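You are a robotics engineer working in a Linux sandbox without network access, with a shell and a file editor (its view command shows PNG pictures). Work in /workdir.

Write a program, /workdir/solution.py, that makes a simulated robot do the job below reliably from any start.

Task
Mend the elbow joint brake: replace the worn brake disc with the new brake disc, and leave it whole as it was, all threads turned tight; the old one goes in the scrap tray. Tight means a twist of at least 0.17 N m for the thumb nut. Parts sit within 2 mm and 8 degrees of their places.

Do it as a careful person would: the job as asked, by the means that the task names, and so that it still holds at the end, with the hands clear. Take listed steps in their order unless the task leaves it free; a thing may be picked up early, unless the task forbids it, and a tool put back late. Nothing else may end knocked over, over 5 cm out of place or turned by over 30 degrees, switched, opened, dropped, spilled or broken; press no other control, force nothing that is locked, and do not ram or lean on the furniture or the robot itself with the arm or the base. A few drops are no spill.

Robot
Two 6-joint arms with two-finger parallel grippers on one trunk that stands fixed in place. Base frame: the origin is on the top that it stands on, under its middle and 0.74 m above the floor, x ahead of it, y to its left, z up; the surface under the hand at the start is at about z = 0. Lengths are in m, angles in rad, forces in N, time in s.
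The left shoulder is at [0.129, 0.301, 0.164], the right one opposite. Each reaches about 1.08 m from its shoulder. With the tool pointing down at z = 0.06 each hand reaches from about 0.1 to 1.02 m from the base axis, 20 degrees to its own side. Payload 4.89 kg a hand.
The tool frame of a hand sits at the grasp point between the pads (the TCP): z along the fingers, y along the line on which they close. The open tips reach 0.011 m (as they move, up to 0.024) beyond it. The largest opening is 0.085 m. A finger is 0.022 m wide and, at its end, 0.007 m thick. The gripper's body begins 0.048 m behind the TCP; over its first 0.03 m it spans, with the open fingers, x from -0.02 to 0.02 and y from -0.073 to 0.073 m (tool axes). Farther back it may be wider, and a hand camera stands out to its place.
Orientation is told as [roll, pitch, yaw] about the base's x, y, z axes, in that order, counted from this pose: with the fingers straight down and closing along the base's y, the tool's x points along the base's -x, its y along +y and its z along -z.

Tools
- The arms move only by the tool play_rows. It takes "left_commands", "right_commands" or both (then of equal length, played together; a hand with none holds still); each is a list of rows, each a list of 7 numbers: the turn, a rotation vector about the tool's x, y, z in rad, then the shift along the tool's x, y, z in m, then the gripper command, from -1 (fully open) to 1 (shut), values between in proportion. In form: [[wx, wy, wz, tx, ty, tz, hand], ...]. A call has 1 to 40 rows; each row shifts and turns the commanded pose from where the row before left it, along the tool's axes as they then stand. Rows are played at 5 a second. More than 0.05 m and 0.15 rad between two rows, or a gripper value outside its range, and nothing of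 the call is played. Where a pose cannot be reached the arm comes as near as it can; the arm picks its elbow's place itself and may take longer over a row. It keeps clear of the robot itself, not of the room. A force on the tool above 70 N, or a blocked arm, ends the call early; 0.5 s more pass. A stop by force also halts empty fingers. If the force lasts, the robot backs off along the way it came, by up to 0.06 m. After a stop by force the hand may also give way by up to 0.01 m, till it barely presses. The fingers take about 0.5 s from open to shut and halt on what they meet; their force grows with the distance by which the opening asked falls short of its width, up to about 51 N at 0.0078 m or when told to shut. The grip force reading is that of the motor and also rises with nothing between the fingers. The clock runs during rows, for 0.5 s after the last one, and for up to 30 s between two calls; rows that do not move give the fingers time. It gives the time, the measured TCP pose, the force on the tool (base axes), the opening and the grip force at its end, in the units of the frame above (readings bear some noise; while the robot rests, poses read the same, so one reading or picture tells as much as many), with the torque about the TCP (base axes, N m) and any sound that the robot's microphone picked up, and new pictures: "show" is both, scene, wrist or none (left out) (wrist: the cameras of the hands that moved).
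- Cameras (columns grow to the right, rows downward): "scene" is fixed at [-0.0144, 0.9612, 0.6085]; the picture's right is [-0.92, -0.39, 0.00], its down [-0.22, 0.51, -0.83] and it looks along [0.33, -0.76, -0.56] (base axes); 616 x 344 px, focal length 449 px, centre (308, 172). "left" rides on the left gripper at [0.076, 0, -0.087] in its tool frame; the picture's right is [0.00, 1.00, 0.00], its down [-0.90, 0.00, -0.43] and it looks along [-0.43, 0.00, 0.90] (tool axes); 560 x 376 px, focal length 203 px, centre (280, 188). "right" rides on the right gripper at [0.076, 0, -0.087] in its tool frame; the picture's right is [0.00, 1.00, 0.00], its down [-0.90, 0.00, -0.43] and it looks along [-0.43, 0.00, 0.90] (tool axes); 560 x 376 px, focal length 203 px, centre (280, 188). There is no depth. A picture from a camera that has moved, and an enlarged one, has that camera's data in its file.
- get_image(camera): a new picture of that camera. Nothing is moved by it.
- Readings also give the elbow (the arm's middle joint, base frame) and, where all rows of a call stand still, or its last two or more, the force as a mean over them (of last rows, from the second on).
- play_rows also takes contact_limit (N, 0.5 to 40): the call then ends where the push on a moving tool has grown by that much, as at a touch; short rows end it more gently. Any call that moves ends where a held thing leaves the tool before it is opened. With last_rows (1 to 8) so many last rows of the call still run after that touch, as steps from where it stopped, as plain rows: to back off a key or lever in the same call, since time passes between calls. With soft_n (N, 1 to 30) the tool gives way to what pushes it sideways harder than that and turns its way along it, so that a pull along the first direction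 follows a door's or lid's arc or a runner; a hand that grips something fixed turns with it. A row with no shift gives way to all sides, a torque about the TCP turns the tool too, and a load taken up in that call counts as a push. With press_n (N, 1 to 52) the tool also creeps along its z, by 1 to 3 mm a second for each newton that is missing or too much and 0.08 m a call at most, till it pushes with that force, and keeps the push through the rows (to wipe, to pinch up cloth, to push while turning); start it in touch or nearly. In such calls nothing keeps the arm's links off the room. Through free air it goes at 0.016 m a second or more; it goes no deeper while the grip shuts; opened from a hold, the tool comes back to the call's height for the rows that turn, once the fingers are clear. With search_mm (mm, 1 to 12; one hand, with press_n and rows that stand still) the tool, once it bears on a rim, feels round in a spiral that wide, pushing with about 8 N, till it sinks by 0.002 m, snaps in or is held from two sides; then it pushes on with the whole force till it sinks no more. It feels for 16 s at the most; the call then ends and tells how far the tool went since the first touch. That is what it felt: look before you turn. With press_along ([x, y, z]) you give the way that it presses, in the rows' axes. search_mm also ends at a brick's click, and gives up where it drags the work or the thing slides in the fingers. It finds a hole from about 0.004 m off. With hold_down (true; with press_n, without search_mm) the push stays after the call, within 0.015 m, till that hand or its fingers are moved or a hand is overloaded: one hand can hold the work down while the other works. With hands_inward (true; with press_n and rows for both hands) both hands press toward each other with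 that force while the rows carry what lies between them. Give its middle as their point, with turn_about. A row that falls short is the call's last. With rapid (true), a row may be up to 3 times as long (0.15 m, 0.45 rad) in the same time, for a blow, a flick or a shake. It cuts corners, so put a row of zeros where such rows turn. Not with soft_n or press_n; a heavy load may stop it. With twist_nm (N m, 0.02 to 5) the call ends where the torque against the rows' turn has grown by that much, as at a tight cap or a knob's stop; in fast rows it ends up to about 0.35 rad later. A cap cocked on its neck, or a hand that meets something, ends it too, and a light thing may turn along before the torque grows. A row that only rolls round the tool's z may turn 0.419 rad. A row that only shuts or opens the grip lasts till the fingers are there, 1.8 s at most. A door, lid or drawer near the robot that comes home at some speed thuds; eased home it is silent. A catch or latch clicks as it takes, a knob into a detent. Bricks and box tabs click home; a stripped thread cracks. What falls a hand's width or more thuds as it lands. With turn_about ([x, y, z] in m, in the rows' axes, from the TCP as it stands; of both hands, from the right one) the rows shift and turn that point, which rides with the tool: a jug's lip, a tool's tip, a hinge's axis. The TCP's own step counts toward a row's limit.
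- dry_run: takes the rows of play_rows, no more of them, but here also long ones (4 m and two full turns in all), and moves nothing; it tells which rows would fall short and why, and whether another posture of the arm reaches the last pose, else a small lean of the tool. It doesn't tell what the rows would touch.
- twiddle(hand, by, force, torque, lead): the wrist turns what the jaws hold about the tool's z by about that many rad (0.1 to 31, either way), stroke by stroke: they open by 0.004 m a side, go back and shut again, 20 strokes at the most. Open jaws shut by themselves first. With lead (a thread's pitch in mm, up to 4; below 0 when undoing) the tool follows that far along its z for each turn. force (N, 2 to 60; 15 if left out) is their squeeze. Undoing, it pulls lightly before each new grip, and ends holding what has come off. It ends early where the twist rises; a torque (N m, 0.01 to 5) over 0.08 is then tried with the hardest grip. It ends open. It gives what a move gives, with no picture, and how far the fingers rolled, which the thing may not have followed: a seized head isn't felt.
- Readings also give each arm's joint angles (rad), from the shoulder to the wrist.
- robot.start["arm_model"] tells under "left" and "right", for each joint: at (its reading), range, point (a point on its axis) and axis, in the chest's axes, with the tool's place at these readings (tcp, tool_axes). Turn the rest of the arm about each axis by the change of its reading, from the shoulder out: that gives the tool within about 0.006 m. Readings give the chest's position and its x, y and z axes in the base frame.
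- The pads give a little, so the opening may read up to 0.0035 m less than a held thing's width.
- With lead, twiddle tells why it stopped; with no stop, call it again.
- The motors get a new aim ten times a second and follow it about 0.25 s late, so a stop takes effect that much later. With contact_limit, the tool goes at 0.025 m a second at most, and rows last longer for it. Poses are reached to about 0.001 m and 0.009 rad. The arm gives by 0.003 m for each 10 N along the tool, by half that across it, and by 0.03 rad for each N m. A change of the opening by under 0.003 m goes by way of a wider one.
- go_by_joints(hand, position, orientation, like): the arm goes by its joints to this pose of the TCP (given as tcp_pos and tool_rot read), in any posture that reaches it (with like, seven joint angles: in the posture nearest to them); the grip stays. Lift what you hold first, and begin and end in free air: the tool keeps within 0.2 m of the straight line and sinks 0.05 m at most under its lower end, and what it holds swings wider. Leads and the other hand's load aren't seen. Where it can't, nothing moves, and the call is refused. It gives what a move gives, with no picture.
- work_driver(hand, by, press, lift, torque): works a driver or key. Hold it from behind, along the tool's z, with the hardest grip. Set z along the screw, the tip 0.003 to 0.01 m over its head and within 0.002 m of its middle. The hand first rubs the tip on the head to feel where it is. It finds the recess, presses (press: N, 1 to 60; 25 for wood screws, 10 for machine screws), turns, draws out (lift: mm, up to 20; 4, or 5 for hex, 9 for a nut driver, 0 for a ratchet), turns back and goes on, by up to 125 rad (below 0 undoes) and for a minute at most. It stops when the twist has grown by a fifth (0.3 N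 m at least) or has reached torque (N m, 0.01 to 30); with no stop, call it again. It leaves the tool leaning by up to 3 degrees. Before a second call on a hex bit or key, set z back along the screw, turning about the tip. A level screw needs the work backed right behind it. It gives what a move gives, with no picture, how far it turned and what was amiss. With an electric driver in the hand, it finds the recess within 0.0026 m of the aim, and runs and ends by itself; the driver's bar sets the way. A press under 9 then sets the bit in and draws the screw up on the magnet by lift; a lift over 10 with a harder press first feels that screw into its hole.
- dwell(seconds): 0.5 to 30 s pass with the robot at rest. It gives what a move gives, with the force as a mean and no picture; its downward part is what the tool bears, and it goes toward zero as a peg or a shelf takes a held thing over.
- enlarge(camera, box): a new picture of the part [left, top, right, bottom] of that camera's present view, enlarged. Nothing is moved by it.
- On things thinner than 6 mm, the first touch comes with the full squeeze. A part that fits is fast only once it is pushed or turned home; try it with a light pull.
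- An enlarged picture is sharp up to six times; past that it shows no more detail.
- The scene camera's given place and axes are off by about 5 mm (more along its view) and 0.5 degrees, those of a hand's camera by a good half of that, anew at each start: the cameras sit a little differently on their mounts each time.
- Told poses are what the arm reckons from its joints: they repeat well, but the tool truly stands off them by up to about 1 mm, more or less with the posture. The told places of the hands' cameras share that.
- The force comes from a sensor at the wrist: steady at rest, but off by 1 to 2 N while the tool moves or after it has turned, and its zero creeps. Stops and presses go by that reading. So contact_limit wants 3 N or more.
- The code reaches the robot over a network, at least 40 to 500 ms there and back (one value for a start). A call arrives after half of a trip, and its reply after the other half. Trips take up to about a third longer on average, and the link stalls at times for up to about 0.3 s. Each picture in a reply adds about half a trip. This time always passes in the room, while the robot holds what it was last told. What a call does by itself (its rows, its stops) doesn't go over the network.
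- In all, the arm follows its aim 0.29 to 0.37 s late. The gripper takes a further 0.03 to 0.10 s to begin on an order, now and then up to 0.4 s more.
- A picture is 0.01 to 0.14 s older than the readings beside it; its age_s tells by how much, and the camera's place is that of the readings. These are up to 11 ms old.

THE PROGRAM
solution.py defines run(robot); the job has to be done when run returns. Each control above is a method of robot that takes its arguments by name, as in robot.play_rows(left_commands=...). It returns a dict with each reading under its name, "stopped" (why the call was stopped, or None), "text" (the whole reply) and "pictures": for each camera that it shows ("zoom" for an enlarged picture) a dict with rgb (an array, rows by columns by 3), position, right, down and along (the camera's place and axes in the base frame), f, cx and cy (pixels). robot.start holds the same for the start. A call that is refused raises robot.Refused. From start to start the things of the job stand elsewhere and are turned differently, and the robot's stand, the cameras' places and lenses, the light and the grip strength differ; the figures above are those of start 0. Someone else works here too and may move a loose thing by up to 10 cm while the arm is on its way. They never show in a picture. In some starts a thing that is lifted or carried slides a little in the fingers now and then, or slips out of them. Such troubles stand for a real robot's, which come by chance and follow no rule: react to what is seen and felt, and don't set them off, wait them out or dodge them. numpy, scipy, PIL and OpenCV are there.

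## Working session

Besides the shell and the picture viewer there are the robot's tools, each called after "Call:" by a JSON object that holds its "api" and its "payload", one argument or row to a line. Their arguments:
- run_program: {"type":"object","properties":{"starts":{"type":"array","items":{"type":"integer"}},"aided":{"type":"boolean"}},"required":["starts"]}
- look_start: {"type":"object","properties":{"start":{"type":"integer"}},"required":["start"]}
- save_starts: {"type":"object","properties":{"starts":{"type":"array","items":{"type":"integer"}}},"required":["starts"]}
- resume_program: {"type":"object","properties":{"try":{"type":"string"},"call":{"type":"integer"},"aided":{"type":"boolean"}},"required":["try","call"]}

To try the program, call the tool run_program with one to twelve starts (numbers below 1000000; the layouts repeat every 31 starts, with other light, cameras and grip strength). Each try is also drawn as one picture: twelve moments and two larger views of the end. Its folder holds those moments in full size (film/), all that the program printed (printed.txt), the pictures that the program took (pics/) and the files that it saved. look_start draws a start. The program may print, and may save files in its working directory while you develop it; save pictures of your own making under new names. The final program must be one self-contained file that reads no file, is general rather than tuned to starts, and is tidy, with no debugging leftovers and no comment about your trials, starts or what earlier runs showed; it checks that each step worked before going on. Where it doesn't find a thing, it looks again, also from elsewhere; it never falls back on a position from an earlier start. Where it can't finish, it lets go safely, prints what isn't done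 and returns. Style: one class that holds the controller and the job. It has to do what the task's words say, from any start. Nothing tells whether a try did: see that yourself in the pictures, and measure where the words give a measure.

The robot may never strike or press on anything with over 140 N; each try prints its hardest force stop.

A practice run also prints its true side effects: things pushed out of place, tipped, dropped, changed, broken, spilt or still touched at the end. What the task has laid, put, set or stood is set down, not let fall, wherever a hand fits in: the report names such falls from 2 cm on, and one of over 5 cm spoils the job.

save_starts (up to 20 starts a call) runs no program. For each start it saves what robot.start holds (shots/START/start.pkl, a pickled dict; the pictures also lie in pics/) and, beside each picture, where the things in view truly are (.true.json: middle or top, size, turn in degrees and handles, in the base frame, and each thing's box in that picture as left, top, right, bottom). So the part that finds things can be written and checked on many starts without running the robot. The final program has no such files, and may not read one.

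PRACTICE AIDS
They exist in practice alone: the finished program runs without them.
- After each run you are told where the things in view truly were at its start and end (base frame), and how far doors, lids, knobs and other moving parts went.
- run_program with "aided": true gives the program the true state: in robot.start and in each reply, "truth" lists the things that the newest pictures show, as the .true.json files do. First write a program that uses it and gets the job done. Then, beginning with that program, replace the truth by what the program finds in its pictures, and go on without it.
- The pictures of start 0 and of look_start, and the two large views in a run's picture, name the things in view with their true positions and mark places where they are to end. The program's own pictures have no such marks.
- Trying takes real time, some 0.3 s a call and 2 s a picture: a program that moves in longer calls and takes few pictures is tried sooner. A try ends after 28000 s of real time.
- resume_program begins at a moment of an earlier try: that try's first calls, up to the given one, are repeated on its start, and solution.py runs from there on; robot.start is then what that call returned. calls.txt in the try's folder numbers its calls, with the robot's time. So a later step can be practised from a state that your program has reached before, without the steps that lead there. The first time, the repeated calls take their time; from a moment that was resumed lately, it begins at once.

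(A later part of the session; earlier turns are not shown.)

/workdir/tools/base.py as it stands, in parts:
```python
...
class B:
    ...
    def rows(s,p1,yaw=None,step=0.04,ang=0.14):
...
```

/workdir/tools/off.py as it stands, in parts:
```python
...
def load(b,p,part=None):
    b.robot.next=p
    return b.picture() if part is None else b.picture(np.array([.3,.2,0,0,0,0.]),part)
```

Call:
{"api": "run_program", "payload": {
  "starts": [20,21,22,23,24,25,26,27,28,29,30],
  "aided": false
}}

```text
start 20: the program ran to its end; ended at 1453 s after 760 calls; force stops 0; side effects: none; picture: runs/030_start20/film.png
truly, at the start (base frame, m): new brake disc middle [0.282, 0.071, 0.008], turned -87.0 degrees; joint cover middle [0.323, 0.225, 0.083], turned -90.0 degrees; leaflet middle [0.572, 0.419, 0.133], turned -96.0 degrees; legend plate middle [0.358, -0.06, 0.018], turned -90.0 degrees; cable gland middle [0.356, -0.152, 0.01], turned -75.0 degrees; red contact block middle [0.263, -0.07, 0.022], turned -90.0 degrees; leaflet middle [0.622, -0.315, 0.133], turned -90.0 degrees; scrap tray middle [0.216, 0.367, 0.011], turned -64.0 degrees
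truly, at the end (base frame, m): joint cover middle [0.323, 0.225, 0.083], turned 143.0 degrees; worn brake disc middle [0.217, 0.365, 0.012], turned -21.0 degrees; scrap top [0.216, 0.367, 0.004], turned -64.0 degrees; legend plate middle [0.358, -0.06, 0.018], turned -90.0 degrees; cable gland middle [0.356, -0.152, 0.01], turned -75.0 degrees; red contact block middle [0.263, -0.07, 0.022], turned -90.0 degrees; green contact block middle [0.263, -0.115, 0.022], turned -90.0 degrees; red contact block middle [0.263, -0.16, 0.022], turned -90.0 degrees; leaflet middle [0.622, -0.315, 0.133], turned -90.0 degrees
remove: the cover slipped out of the fingers

start 21: the program ran to its end; ended at 1054 s after 589 calls; force stops 0; side effects: none; picture: runs/030_start21/film.png
truly, at the start (base frame, m): new brake disc middle [0.424, 0.092, 0.008], turned 67.0 degrees; joint cover middle [0.323, 0.225, 0.083], turned -90.0 degrees; scrap top [0.222, 0.387, 0.004], turned -98.0 degrees; leaflet middle [0.602, 0.182, 0.133], turned -82.0 degrees; legend plate middle [0.358, -0.06, 0.018], turned -90.0 degrees; leaflet middle [0.622, -0.315, 0.133], turned -90.0 degrees; cable gland middle [0.356, -0.152, 0.01], turned -75.0 degrees; red contact block middle [0.263, -0.07, 0.022], turned -90.0 degrees; green contact block middle [0.263, -0.115, 0.022], turned -90.0 degrees
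truly, at the end (base frame, m): new brake disc middle [0.323, 0.225, 0.058], turned 90.0 degrees; joint cover middle [0.323, 0.225, 0.083], turned -89.0 degrees; worn brake disc middle [0.222, 0.386, 0.012], turned -20.0 degrees; scrap top [0.222, 0.387, 0.004], turned -98.0 degrees; legend plate middle [0.358, -0.06, 0.018], turned -90.0 degrees; cable gland middle [0.356, -0.152, 0.01], turned -75.0 degrees; red contact block middle [0.263, -0.07, 0.022], turned -90.0 degrees; green contact block middle [0.263, -0.115, 0.022], turned -90.0 degrees; red contact block middle [0.263, -0.16, 0.022], turned -90.0 degrees; leaflet middle [0.622, -0.315, 0.133], turned -90.0 degrees; leaflet middle [0.602, 0.182, 0.133], turned -82.0 degrees
remove: the cover slipped out of the fingers

start 22: the program ran to its end; ended at 821 s after 519 calls; force stops 0; side effects: none; picture: runs/030_start22/film.png
truly, at the start (base frame, m): new brake disc middle [0.187, 0.24, 0.008], turned -140.0 degrees; joint cover middle [0.323, 0.225, 0.083], turned -90.0 degrees; scrap top [0.235, 0.421, 0.004], turned -62.0 degrees; legend plate middle [0.358, -0.06, 0.018], turned -90.0 degrees; red contact block middle [0.263, -0.07, 0.022], turned -90.0 degrees; leaflet middle [0.587, 0.388, 0.133], turned -93.0 degrees; green contact block middle [0.263, -0.115, 0.022], turned -90.0 degrees; cable gland middle [0.356, -0.152, 0.01], turned -75.0 degrees; red contact block middle [0.263, -0.16, 0.022], turned -90.0 degrees
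truly, at the end (base frame, m): joint cover middle [0.323, 0.225, 0.083], turned -90.0 degrees; worn brake disc middle [0.237, 0.419, 0.012], turned -111.0 degrees; scrap top [0.235, 0.421, 0.004], turned -62.0 degrees; legend plate middle [0.358, -0.06, 0.018], turned -90.0 degrees; cable gland middle [0.356, -0.152, 0.01], turned -75.0 degrees; red contact block middle [0.263, -0.07, 0.022], turned -90.0 degrees; green contact block middle [0.263, -0.115, 0.022], turned -90.0 degrees; red contact block middle [0.263, -0.16, 0.022], turned -90.0 degrees; leaflet middle [0.622, -0.315, 0.133], turned -90.0 degrees

start 23: the program ran to its end; ended at 749 s after 507 calls; force stops 0; side effects: none; picture: runs/030_start23/film.png
truly, at the start (base frame, m): new brake disc middle [0.188, 0.177, 0.008], turned -139.0 degrees; joint cover middle [0.323, 0.225, 0.083], turned -90.0 degrees; scrap top [0.324, 0.483, 0.004], turned -107.0 degrees; legend plate middle [0.358, -0.06, 0.018], turned -90.0 degrees; red contact block middle [0.263, -0.07, 0.022], turned -90.0 degrees; green contact block middle [0.263, -0.115, 0.022], turned -90.0 degrees; scrap tray middle [0.324, 0.483, 0.011], turned -107.0 degrees; cable gland middle [0.356, -0.152, 0.01], turned -75.0 degrees; leaflet middle [0.585, 0.341, 0.133], turned -85.0 degrees; red contact block middle [0.263, -0.16, 0.022], turned -90.0 degrees
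truly, at the end (base frame, m): new brake disc middle [0.323, 0.225, 0.058], turned -150.0 degrees; joint cover middle [0.323, 0.225, 0.083], turned -90.0 degrees; worn brake disc middle [0.321, 0.479, 0.012], turned -115.0 degrees; scrap top [0.324, 0.483, 0.004], turned -107.0 degrees; legend plate middle [0.358, -0.06, 0.018], turned -90.0 degrees; cable gland middle [0.356, -0.152, 0.01], turned -75.0 degrees; red contact block middle [0.263, -0.07, 0.022], turned -90.0 degrees; green contact block middle [0.263, -0.115, 0.022], turned -90.0 degrees; red contact block middle [0.263, -0.16, 0.022], turned -90.0 degrees; leaflet middle [0.622, -0.315, 0.133], turned -90.0 degrees

start 24: the program ran to its end; ended at 1000 s after 583 calls; force stops 0; side effects: none; picture: runs/030_start24/film.png
truly, at the start (base frame, m): new brake disc middle [0.256, 0.111, 0.008], turned -164.0 degrees; joint cover middle [0.273, 0.275, 0.083], turned -90.0 degrees; scrap top [0.344, 0.505, 0.004], turned -61.0 degrees; scrap tray middle [0.344, 0.505, 0.011], turned -61.0 degrees; legend plate middle [0.308, -0.01, 0.018], turned -90.0 degrees; cable gland middle [0.306, -0.102, 0.01], turned -75.0 degrees; leaflet middle [0.572, -0.265, 0.133], turned -90.0 degrees
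truly, at the end (base frame, m): joint cover middle [0.273, 0.275, 0.083], turned -90.0 degrees; worn brake disc middle [0.343, 0.506, 0.012], turned 43.0 degrees; scrap top [0.344, 0.505, 0.004], turned -61.0 degrees; legend plate middle [0.308, -0.01, 0.018], turned -90.0 degrees; cable gland middle [0.306, -0.102, 0.01], turned -75.0 degrees; leaflet middle [0.572, -0.265, 0.133], turned -90.0 degrees; green contact block middle [0.213, -0.065, 0.022], turned -90.0 degrees; red contact block middle [0.213, -0.11, 0.022], turned -90.0 degrees; red contact block middle [0.213, -0.02, 0.022], turned -90.0 degrees
remove: the first thumb nut slipped out of the fingers
fasten: the second thumb nut slipped out of the fingers

start 25: the program ran to its end; ended at 1065 s after 596 calls; force stops 0; side effects: none; picture: runs/030_start25/film.png
truly, at the start (base frame, m): new brake disc middle [0.145, 0.105, 0.008], turned -115.0 degrees; joint cover middle [0.323, 0.225, 0.083], turned -90.0 degrees; scrap top [0.371, 0.4, 0.004], turned -27.0 degrees; leaflet middle [0.572, 0.398, 0.133], turned -95.0 degrees; legend plate middle [0.358, -0.06, 0.018], turned -90.0 degrees; red contact block middle [0.263, -0.07, 0.022], turned -90.0 degrees; green contact block middle [0.263, -0.115, 0.022], turned -90.0 degrees; cable gland middle [0.356, -0.152, 0.01], turned -75.0 degrees; scrap tray middle [0.371, 0.4, 0.011], turned -27.0 degrees; red contact block middle [0.263, -0.16, 0.022], turned -90.0 degrees
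truly, at the end (base frame, m): joint cover middle [0.323, 0.225, 0.083], turned -84.0 degrees; worn brake disc middle [0.371, 0.399, 0.012], turned -124.0 degrees; scrap top [0.371, 0.4, 0.004], turned -27.0 degrees; legend plate middle [0.358, -0.06, 0.018], turned -90.0 degrees; cable gland middle [0.356, -0.152, 0.01], turned -75.0 degrees; red contact block middle [0.263, -0.07, 0.022], turned -90.0 degrees; green contact block middle [0.263, -0.115, 0.022], turned -90.0 degrees; red contact block middle [0.263, -0.16, 0.022], turned -90.0 degrees; leaflet middle [0.622, -0.315, 0.133], turned -90.0 degrees
fasten: the second thumb nut slipped out of the fingers

start 26: the program ran to its end; ended at 949 s after 501 calls; force stops 0; side effects: none; picture: runs/030_start26/film.png
truly, at the start (base frame, m): new brake disc middle [0.235, 0.389, 0.008], turned -20.0 degrees; joint cover middle [0.323, 0.225, 0.083], turned -90.0 degrees; scrap top [0.265, 0.515, 0.004], turned -110.0 degrees; scrap tray middle [0.265, 0.515, 0.011], turned -110.0 degrees; legend plate middle [0.358, -0.06, 0.018], turned -90.0 degrees; leaflet middle [0.561, 0.392, 0.133], turned -81.0 degrees; red contact block middle [0.263, -0.07, 0.022], turned -90.0 degrees; green contact block middle [0.263, -0.115, 0.022], turned -90.0 degrees; cable gland middle [0.356, -0.152, 0.01], turned -75.0 degrees; red contact block middle [0.263, -0.16, 0.022], turned -90.0 degrees
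truly, at the end (base frame, m): new brake disc middle [0.323, 0.225, 0.058], turned 31.0 degrees; joint cover middle [0.323, 0.225, 0.083], turned -90.0 degrees; worn brake disc middle [0.265, 0.51, 0.012], turned -110.0 degrees; scrap top [0.265, 0.514, 0.004], turned -110.0 degrees; legend plate middle [0.358, -0.06, 0.018], turned -90.0 degrees; cable gland middle [0.356, -0.152, 0.01], turned -75.0 degrees; red contact block middle [0.263, -0.07, 0.022], turned -90.0 degrees; green contact block middle [0.263, -0.115, 0.022], turned -90.0 degrees; red contact block middle [0.263, -0.16, 0.022], turned -90.0 degrees; leaflet middle [0.622, -0.315, 0.133], turned -90.0 degrees

start 27: the program ran to its end; ended at 905 s after 497 calls; force stops 0; side effects: none; picture: runs/030_start27/film.png
truly, at the start (base frame, m): new brake disc middle [0.207, 0.075, 0.008], turned 127.0 degrees; joint cover middle [0.323, 0.225, 0.083], turned -90.0 degrees; scrap top [0.229, 0.373, 0.004], turned -66.0 degrees; leaflet middle [0.581, 0.415, 0.133], turned -98.0 degrees; legend plate middle [0.358, -0.06, 0.018], turned -90.0 degrees; red contact block middle [0.263, -0.07, 0.022], turned -90.0 degrees; green contact block middle [0.263, -0.115, 0.022], turned -90.0 degrees; cable gland middle [0.356, -0.152, 0.01], turned -75.0 degrees; red contact block middle [0.263, -0.16, 0.022], turned -90.0 degrees
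truly, at the end (base frame, m): joint cover middle [0.323, 0.225, 0.083], turned -90.0 degrees; worn brake disc middle [0.23, 0.37, 0.012], turned -112.0 degrees; scrap top [0.229, 0.373, 0.004], turned -66.0 degrees; legend plate middle [0.358, -0.06, 0.018], turned -90.0 degrees; cable gland middle [0.356, -0.152, 0.01], turned -75.0 degrees; red contact block middle [0.263, -0.07, 0.022], turned -90.0 degrees; green contact block middle [0.263, -0.115, 0.022], turned -90.0 degrees; red contact block middle [0.263, -0.16, 0.022], turned -90.0 degrees; leaflet middle [0.622, -0.315, 0.133], turned -90.0 degrees

start 28: the program ran to its end; ended at 1012 s after 612 calls; force stops 0; side effects: none; picture: runs/030_start28/film.png
truly, at the start (base frame, m): joint cover middle [0.323, 0.225, 0.083], turned -90.0 degrees; scrap top [0.215, 0.398, 0.004], turned -119.0 degrees; legend plate middle [0.358, -0.06, 0.018], turned -90.0 degrees; cable gland middle [0.356, -0.152, 0.01], turned -75.0 degrees; leaflet middle [0.6, 0.406, 0.133], turned -82.0 degrees; leaflet middle [0.622, -0.315, 0.133], turned -90.0 degrees
truly, at the end (base frame, m): joint cover middle [0.323, 0.225, 0.083], turned -90.0 degrees; worn brake disc middle [0.216, 0.397, 0.012], turned -21.0 degrees; scrap top [0.215, 0.398, 0.004], turned -119.0 degrees; legend plate middle [0.358, -0.06, 0.018], turned -90.0 degrees; cable gland middle [0.356, -0.152, 0.01], turned -75.0 degrees; red contact block middle [0.263, -0.07, 0.022], turned -90.0 degrees; green contact block middle [0.263, -0.115, 0.022], turned -90.0 degrees; red contact block middle [0.263, -0.16, 0.022], turned -90.0 degrees; leaflet middle [0.622, -0.315, 0.133], turned -90.0 degrees
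mount: the new disc slipped out of the fingers

start 29: the program ran to its end; ended at 1096 s after 577 calls; force stops 0; side effects: none; picture: runs/030_start29/film.png
truly, at the start (base frame, m): new brake disc middle [0.193, 0.156, 0.008], turned -147.0 degrees; joint cover middle [0.323, 0.225, 0.083], turned -90.0 degrees; scrap top [0.348, 0.457, 0.004], turned -82.0 degrees; legend plate middle [0.358, -0.06, 0.018], turned -90.0 degrees; leaflet middle [0.573, 0.365, 0.133], turned -101.0 degrees; scrap tray middle [0.348, 0.457, 0.011], turned -82.0 degrees; red contact block middle [0.263, -0.07, 0.022], turned -90.0 degrees; cable gland middle [0.356, -0.152, 0.01], turned -75.0 degrees; green contact block middle [0.263, -0.115, 0.022], turned -90.0 degrees; red contact block middle [0.263, -0.16, 0.022], turned -90.0 degrees
truly, at the end (base frame, m): new brake disc middle [0.323, 0.225, 0.058], turned -150.0 degrees; joint cover middle [0.323, 0.225, 0.083], turned -90.0 degrees; worn brake disc middle [0.348, 0.452, 0.012], turned -117.0 degrees; scrap top [0.348, 0.457, 0.004], turned -82.0 degrees; legend plate middle [0.358, -0.06, 0.018], turned -90.0 degrees; cable gland middle [0.356, -0.152, 0.01], turned -75.0 degrees; red contact block middle [0.263, -0.07, 0.022], turned -90.0 degrees; green contact block middle [0.263, -0.115, 0.022], turned -90.0 degrees; red contact block middle [0.263, -0.16, 0.022], turned -90.0 degrees; leaflet middle [0.622, -0.315, 0.133], turned -90.0 degrees
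mount: the new disc slipped out of the fingers

start 30: the program ran to its end; ended at 933 s after 511 calls; force stops 0; side effects: none; picture: runs/030_start30/film.png
truly, at the start (base frame, m): new brake disc middle [0.26, 0.091, 0.008], turned 64.0 degrees; joint cover middle [0.323, 0.225, 0.083], turned -90.0 degrees; scrap top [0.352, 0.439, 0.004], turned -52.0 degrees; leaflet middle [0.615, 0.332, 0.133], turned -93.0 degrees; legend plate middle [0.358, -0.06, 0.018], turned -90.0 degrees; scrap tray middle [0.352, 0.439, 0.011], turned -52.0 degrees; red contact block middle [0.263, -0.07, 0.022], turned -90.0 degrees; cable gland middle [0.356, -0.152, 0.01], turned -75.0 degrees; green contact block middle [0.263, -0.115, 0.022], turned -90.0 degrees
truly, at the end (base frame, m): joint cover middle [0.323, 0.225, 0.083], turned -90.0 degrees; worn brake disc middle [0.352, 0.438, 0.012], turned -117.0 degrees; scrap top [0.352, 0.439, 0.004], turned -52.0 degrees; legend plate middle [0.358, -0.06, 0.018], turned -90.0 degrees; cable gland middle [0.356, -0.152, 0.01], turned -75.0 degrees; red contact block middle [0.263, -0.07, 0.022], turned -90.0 degrees; green contact block middle [0.263, -0.115, 0.022], turned -90.0 degrees; red contact block middle [0.263, -0.16, 0.022], turned -90.0 degrees; leaflet middle [0.622, -0.315, 0.133], turned -90.0 degrees
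```

View /workdir/runs/030_start20/film.png

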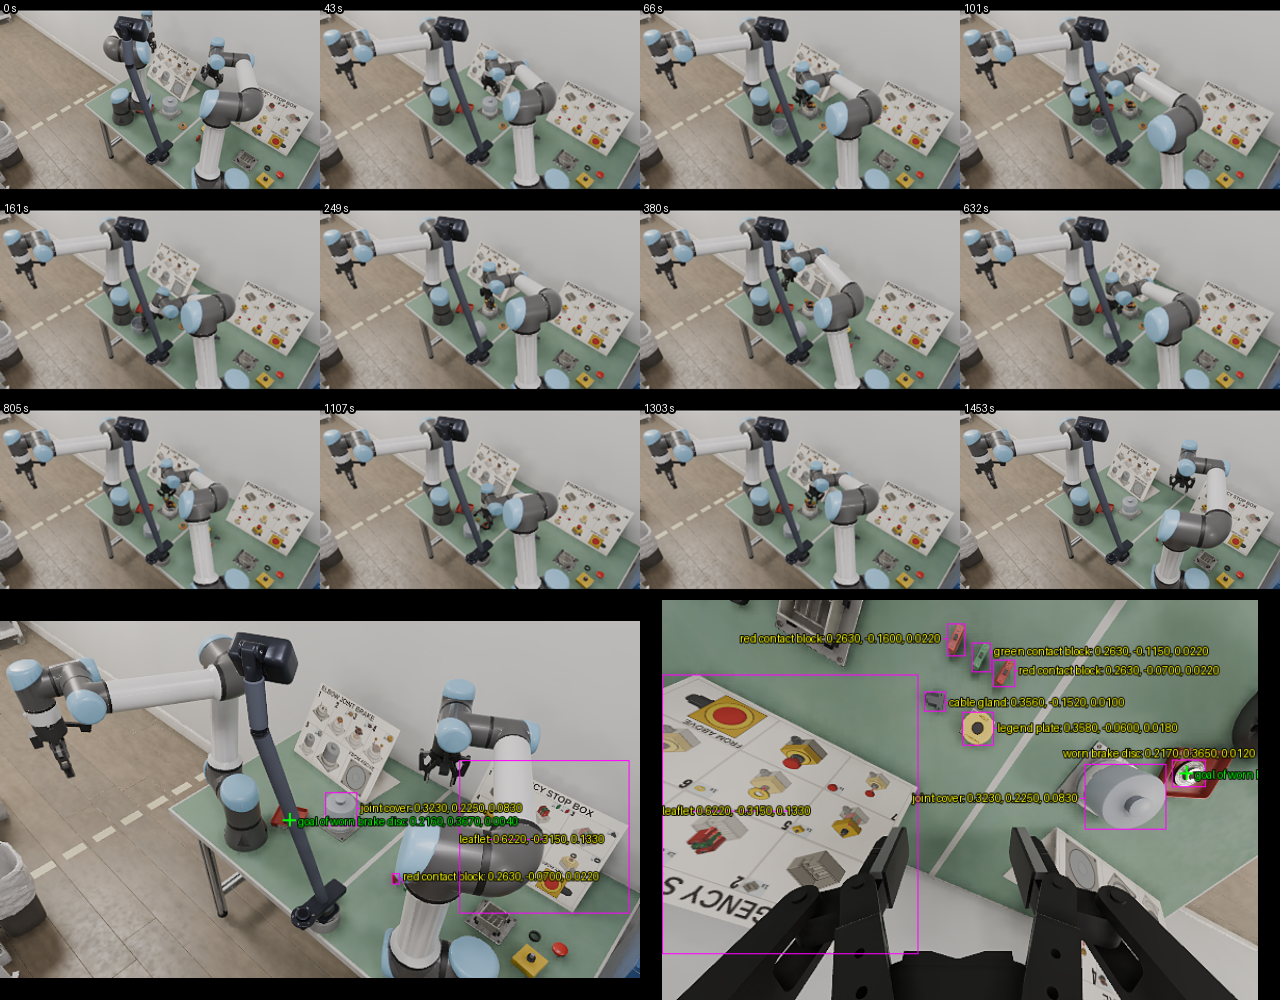

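```bash
cd /workdir; ls runs/030_start20 runs/030_start20/film; ls runs/030_start20/pics | wc -l; ls runs/030_start20/pics | tail -12; head -c 1500 runs/030_start20/calls.txt; echo; tail -n 30 runs/030_start20/calls.txt | cut -c1-250
```

```text
runs/030_start20:
calls.txt
film
film.png
pics
printed.txt
solution.py

runs/030_start20/film:
00_0s.png
01_43s.png
02_66s.png
03_101s.png
04_161s.png
05_249s.png
06_380s.png
07_632s.png
08_805s.png
09_1107s.png
10_1303s.png
11_1453s.png
228
787_right.json
787_right.png
788_zoom.json
788_zoom.png
794_zoom.json
794_zoom.png
798_zoom.json
798_zoom.png
802_zoom.json
802_zoom.png
810_zoom.json
810_zoom.png
1 1.8 s play_rows
2 7.0 s play_rows
3 7.3 s dry_run
4 10.3 s play_rows
5 10.6 s get_image
6 10.9 s dry_run
7 14.0 s play_rows
8 14.2 s get_image
9 14.6 s dry_run
10 17.7 s play_rows
11 17.9 s get_image
12 18.3 s dry_run
13 21.3 s play_rows
14 21.6 s get_image
15 22.0 s dry_run
16 24.6 s play_rows
17 24.9 s get_image
18 31.1 s dry_run
19 32.8 s play_rows
20 33.0 s enlarge
21 33.4 s dry_run
22 37.3 s play_rows
23 37.5 s enlarge
24 37.9 s dry_run
25 41.8 s play_rows
26 42.0 s enlarge
27 42.6 s dry_run
28 42.8 s dry_run
29 48.1 s play_rows
30 49.3 s play_rows
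31 50.4 s play_rows
32 51.4 s play_rows
33 52.5 s play_rows
34 54.9 s play_rows
35 56.2 s play_rows
36 60.5 s play_rows
37 60.8 s dry_run
38 61.1 s dry_run
39 63.5 s play_rows
40 64.7 s play_rows
41 65.0 s dry_run
42 65.2 s dry_run
43 65.5 s dry_run
44 65.7 s dry_run
45 66.0 s dry_run
46 66.2 s dry_run
47 66.5 s dry_run
48 66.7 s dry_run
49 67.8 s play_rows
50 69.4 s play_rows
51 70.9 s play_rows
52 71.2 s get_image
53 71.5 s enlarge
54 72.1 s dry_run
55 72.4 s dry_run
56 72.6 s dry_run
57 72.9 s dry_run
58 74.6 s play_rows
59 74.8 s get_image
60 75.2 s dry_run
61 78.2 s play_rows
62 78.5 s get_image
63 78.9 s dry_run
64 84.2 s play_rows
65 84.4 s get_image
66 85.6 s dry_run
67 85.8 s dry_run
68 86.1 s dry_run
69 86.4 s dry_run
70 89.2 s play_rows
71 89.5 s enlarge
72 89.9 s dry_run
73 92.9 s play_rows
74 93.2 s enlarge
75 93.5 s dry_run
76 94.8 s play_rows
77 100.9 s play_rows
78 104.9 s play_rows
79 105.2 s enlarge
80 135.
731 1415.5 s dry_run
732 1415.7 s dry_run
733 1416.0 s dry_run
734 1416.2 s dry_run
735 1418.2 s play_rows
736 1419.7 s play_rows
737 1420.0 s get_image
738 1420.3 s enlarge
739 1420.8 s dry_run
740 1421.0 s dry_run
741 1422.1 s play_rows
742 1423.3 s play_rows
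743 1424.8 s play_rows
744 1425.1 s enlarge
745 1426.3 s play_rows
746 1428.8 s play_rows
747 1430.7 s play_rows
748 1430.9 s enlarge
749 1432.7 s play_rows
750 1434.4 s play_rows
751 1437.3 s play_rows
752 1437.5 s enlarge
753 1438.8 s play_rows
754 1439.8 s play_rows
755 1444.1 s play_rows
756 1445.6 s play_rows
757 1447.7 s play_rows
758 1449.3 s play_rows
759 1449.6 s enlarge
760 1452.4 s play_rows
```

```bash
cd /workdir; cat runs/030_start20/pics/810_zoom.json | head -c 700; echo; cat > tools/sheet30.py <<'EOF'
import sys,glob,json,re,cv2,numpy as np
run=sys.argv[1]; starts=sys.argv[2:]
for s in starts:
    fs=sorted(glob.glob(f'runs/{run}_start{s}/pics/*.json'),key=lambda f:int(re.search(r'/(\d+)_',f[f.index('pics'):]).group(1)))
    out=[]
    for f in fs[-34:]:
        j=json.load(open(f)); p=j.get('position') or j.get('pos')
        out.append(f"{f.split('/')[-1][:-5]}:{np.round(p,2).tolist()}")
    print(s,' '.join(out))
EOF
python tools/sheet30.py 030 22 23
```

```text
{"position": [0.3234, 0.1496, 0.2452], "right": [-1.0, -0.0004, 0.0021], "down": [0.0006, 0.9024, 0.4307], "along": [-0.0021, 0.4307, -0.9024], "f": 496.2, "cx": 282.4, "cy": 168.5, "age_s": 0.114}
22 306_right:[0.16, 0.17, 0.26] 307_zoom:[0.16, 0.17, 0.26] 313_zoom:[0.16, 0.17, 0.16] 317_zoom:[0.16, 0.17, 0.12] 321_zoom:[0.29, 0.16, 0.23] 328_zoom:[0.29, 0.16, 0.21] 336_right:[0.37, 0.05, 0.26] 337_zoom:[0.37, 0.05, 0.26] 343_zoom:[0.35, 0.11, 0.15] 348_zoom:[0.35, 0.11, 0.11] 352_zoom:[0.32, 0.15, 0.22] 360_zoom:[0.32, 0.15, 0.21] 369_right:[0.27, 0.28, 0.26] 370_zoom:[0.27, 0.28, 0.26] 376_zoom:[0.26, 0.41, 0.15] 380_zoom:[0.26, 0.41, 0.11] 384_zoom:[0.38, 0.31, 0.22] 450_zoom:[0.26, 0.22, 0.23] 457_right:[0.29, 0.05, 0.26] 458_zoom:[0.29, 0.05, 0.26] 459_zoom:[0.29, 0.05, 0.26] 460_zoom:[0.29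, 0.05, 0.26] 463_right:[0.28, 0.16, 0.26] 464_zoom:[0.28, 0.16, 0.26] 471_zoom:[0.34, 0.03, 0.15] 475_zoom:[0.34, 0.03, 0.11] 479_zoom:[0.38, 0.23, 0.22] 540_zoom:[0.26, 0.15, 0.23] 547_right:[0.15, 0.08, 0.25] 548_zoom:[0.15, 0.08, 0.25] 554_zoom:[0.15, 0.08, 0.21] 559_zoom:[0.15, 0.08, 0.17] 563_zoom:[0.25, 0.23, 0.28] 570_zoom:[0.25, 0.22, 0.25]
23 281_zoom:[0.26, 0.35, 0.26] 287_right:[0.26, 0.35, 0.26] 288_zoom:[0.26, 0.35, 0.26] 291_zoom:[0.28, 0.16, 0.21] 298_right:[0.15, 0.11, 0.26] 299_zoom:[0.15, 0.11, 0.26] 306_zoom:[0.16, 0.1, 0.16] 311_zoom:[0.16, 0.1, 0.12] 315_zoom:[0.29, 0.16, 0.23] 321_zoom:[0.29, 0.16, 0.21] 330_right:[0.33, 0.05, 0.26] 331_zoom:[0.33, 0.05, 0.26] 337_zoom:[0.39, 0.03, 0.15] 341_zoom:[0.38, 0.03, 0.11] 345_zoom:[0.32, 0.15, 0.22] 352_zoom:[0.32, 0.15, 0.21] 360_right:[0.26, 0.04, 0.26] 361_zoom:[0.26, 0.04, 0.26] 367_zoom:[0.25, 0.05, 0.15] 374_zoom:[0.25, 0.05, 0.11] 378_zoom:[0.39, 0.23, 0.22] 440_zoom:[0.26, 0.15, 0.23] 448_right:[0.19, 0.17, 0.26] 449_zoom:[0.19, 0.17, 0.26] 455_zoom:[0.15, 0.23, 0.15] 459_zoom:[0.15, 0.23, 0.11] 463_zoom:[0.38, 0.31, 0.22] 525_zoom:[0.26, 0.22, 0.23] 532_right:[0.25, 0.29, 0.26] 533_zoom:[0.25, 0.29, 0.26] 539_zoom:[0.25, 0.29, 0.21] 544_zoom:[0.25, 0.3, 0.17] 549_zoom:[0.25, 0.22, 0.28] 555_zoom:[0.25, 0.22, 0.25]
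```

```bash
cd /workdir; cat > tools/sheet30.py <<'EOF'
import sys,glob,json,re,cv2,numpy as np
run=sys.argv[1]; out=sys.argv[2]; starts=sys.argv[3:]; rows=[]
for s in starts:
    fs=sorted(glob.glob(f'runs/{run}_start{s}/pics/*.json'),key=lambda f:int(f.split('/')[-1].split('_')[0]))
    P=np.array([json.load(open(f))['position'] for f in fs]); z=['zoom' in f for f in fs]
    ks=[k for k in range(2,len(fs)) if z[k] and z[k-1] and z[k-2] and P[k-2,2]<.135 and .19<P[k-1,2]<.25 and .19<P[k,2]<.25][-4:]+[len(fs)-1]
    ims=[]
    for k in ks:
        im=cv2.imread(fs[k][:-5]+'.png'); h,w=im.shape[:2]; im=cv2.resize(im[:,(w-h)//2-40:(w+h)//2+40],(255,210),interpolation=cv2.INTER_AREA)
        cv2.putText(im,f"{s} #{fs[k].split('/')[-1].split('_')[0]}",(3,16),0,.55,(0,0,255),2); ims.append(im)
    rows.append(np.hstack(ims))
cv2.imwrite(out,np.vstack(rows))
EOF
python tools/sheet30.py 030 v/final_a.png 20 21 22 23 24 25; python tools/sheet30.py 030 v/final_b.png 26 27 28 29 30; for s in runs/030_start*; do echo $s $(cat $s/printed.txt | tr '\n' '|'); cmp $s/solution.py solution.py; done
```

```text
runs/030_start20 remove: the cover slipped out of the fingers|
runs/030_start21 remove: the cover slipped out of the fingers|
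runs/030_start22
runs/030_start23
runs/030_start24 remove: the first thumb nut slipped out of the fingers|fasten: the second thumb nut slipped out of the fingers|
runs/030_start25 fasten: the second thumb nut slipped out of the fingers|
runs/030_start26
runs/030_start27
runs/030_start28 mount: the new disc slipped out of the fingers|
runs/030_start29 mount: the new disc slipped out of the fingers|
runs/030_start30
```

View /workdir/v/final_a.png

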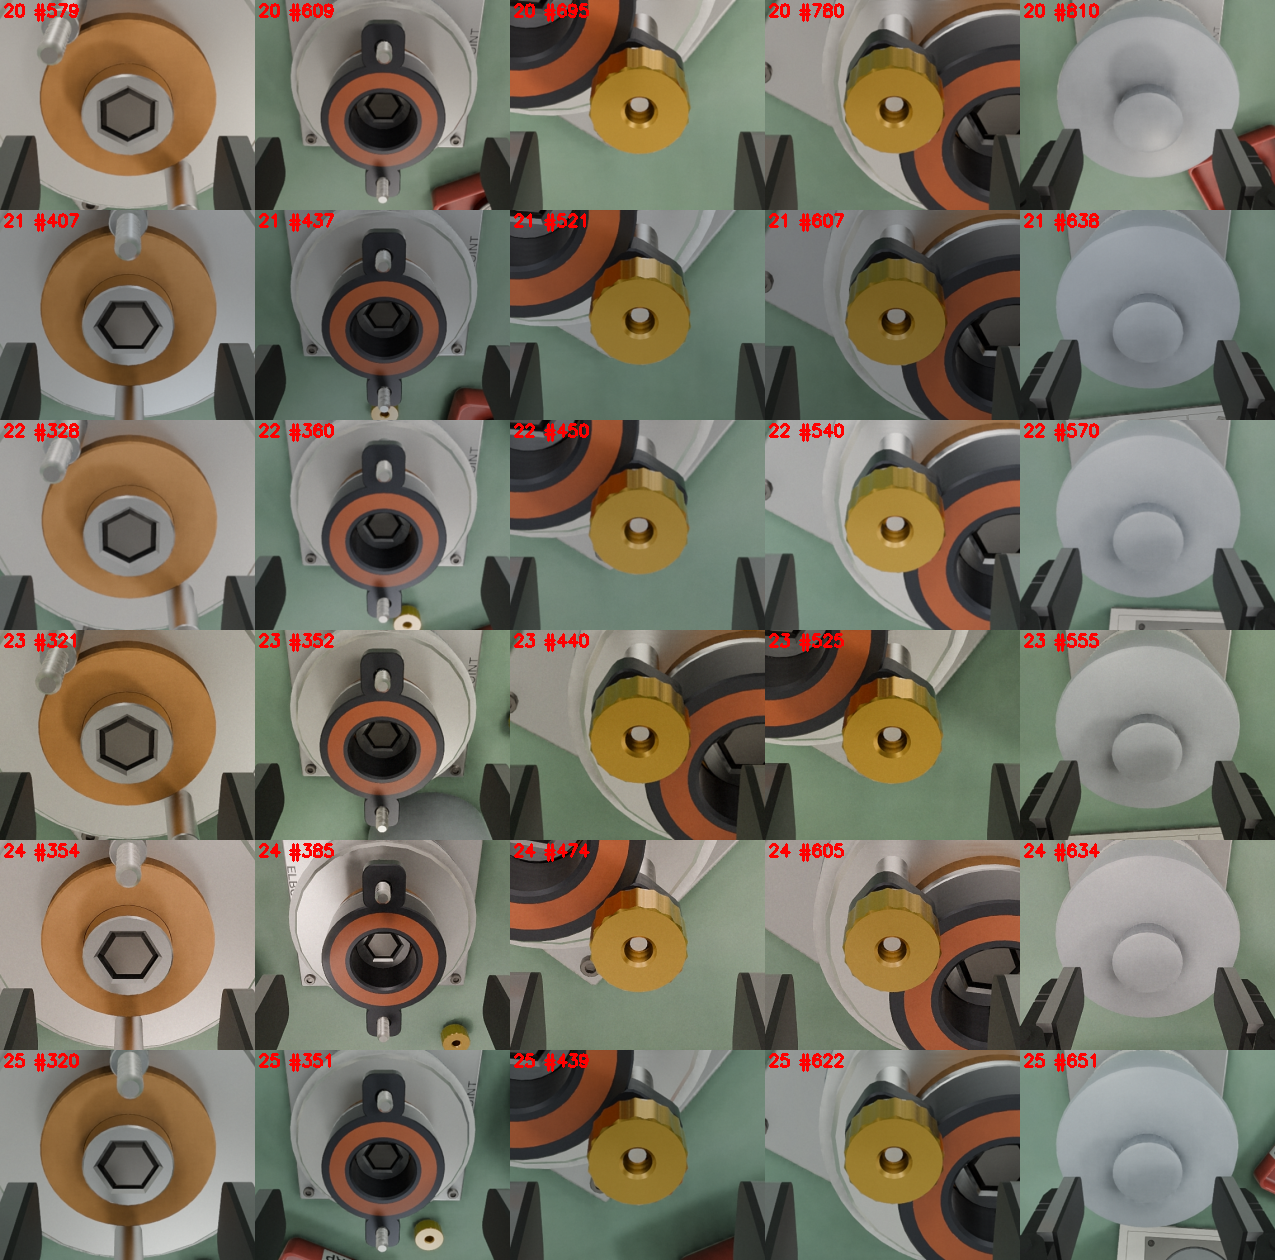

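View /workdir/v/final_b.png

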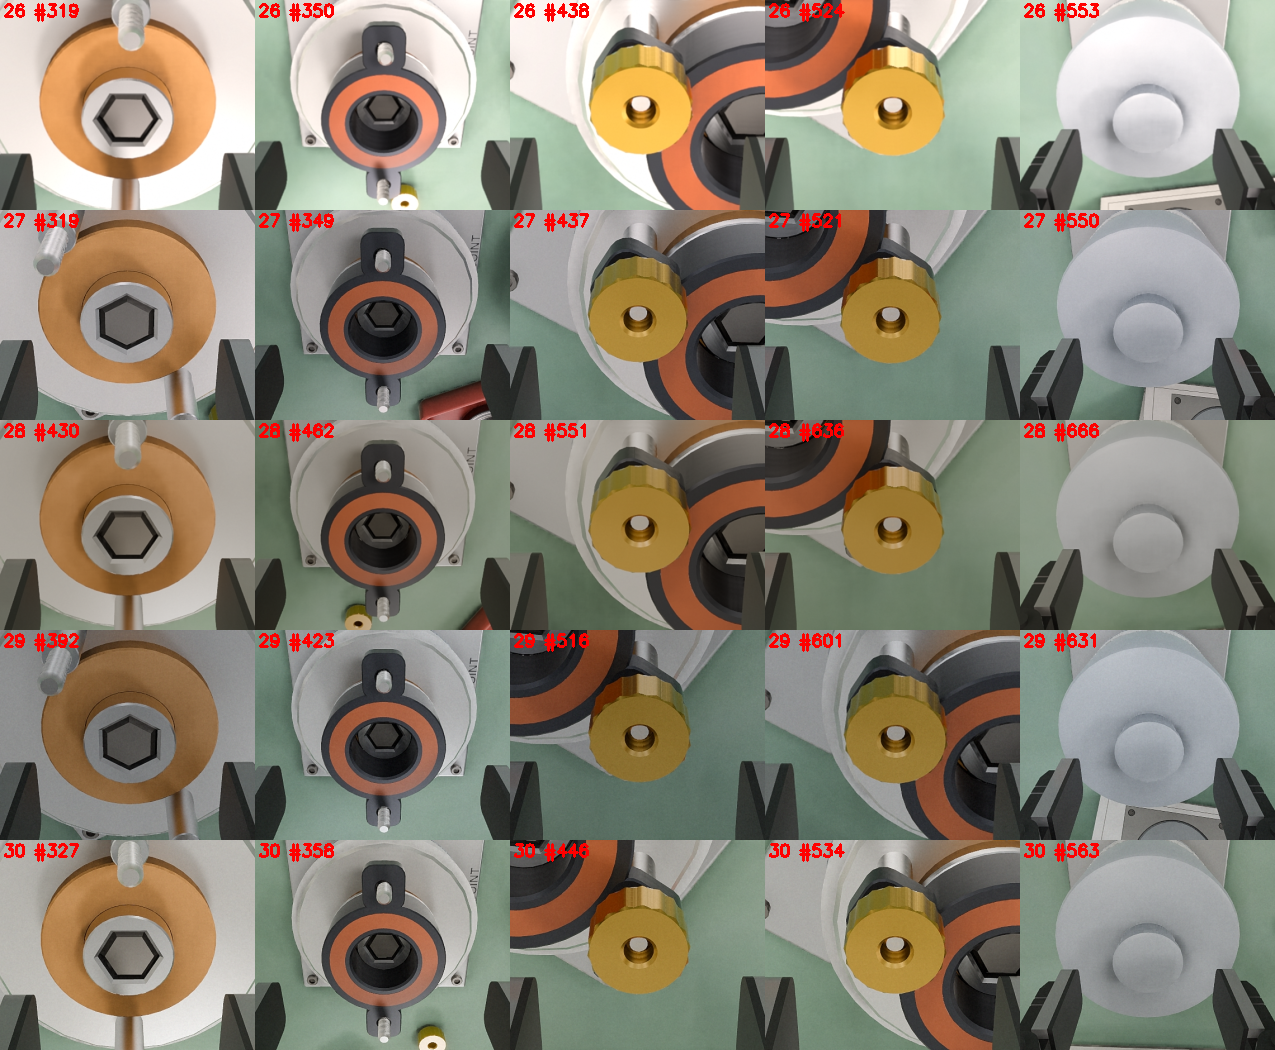

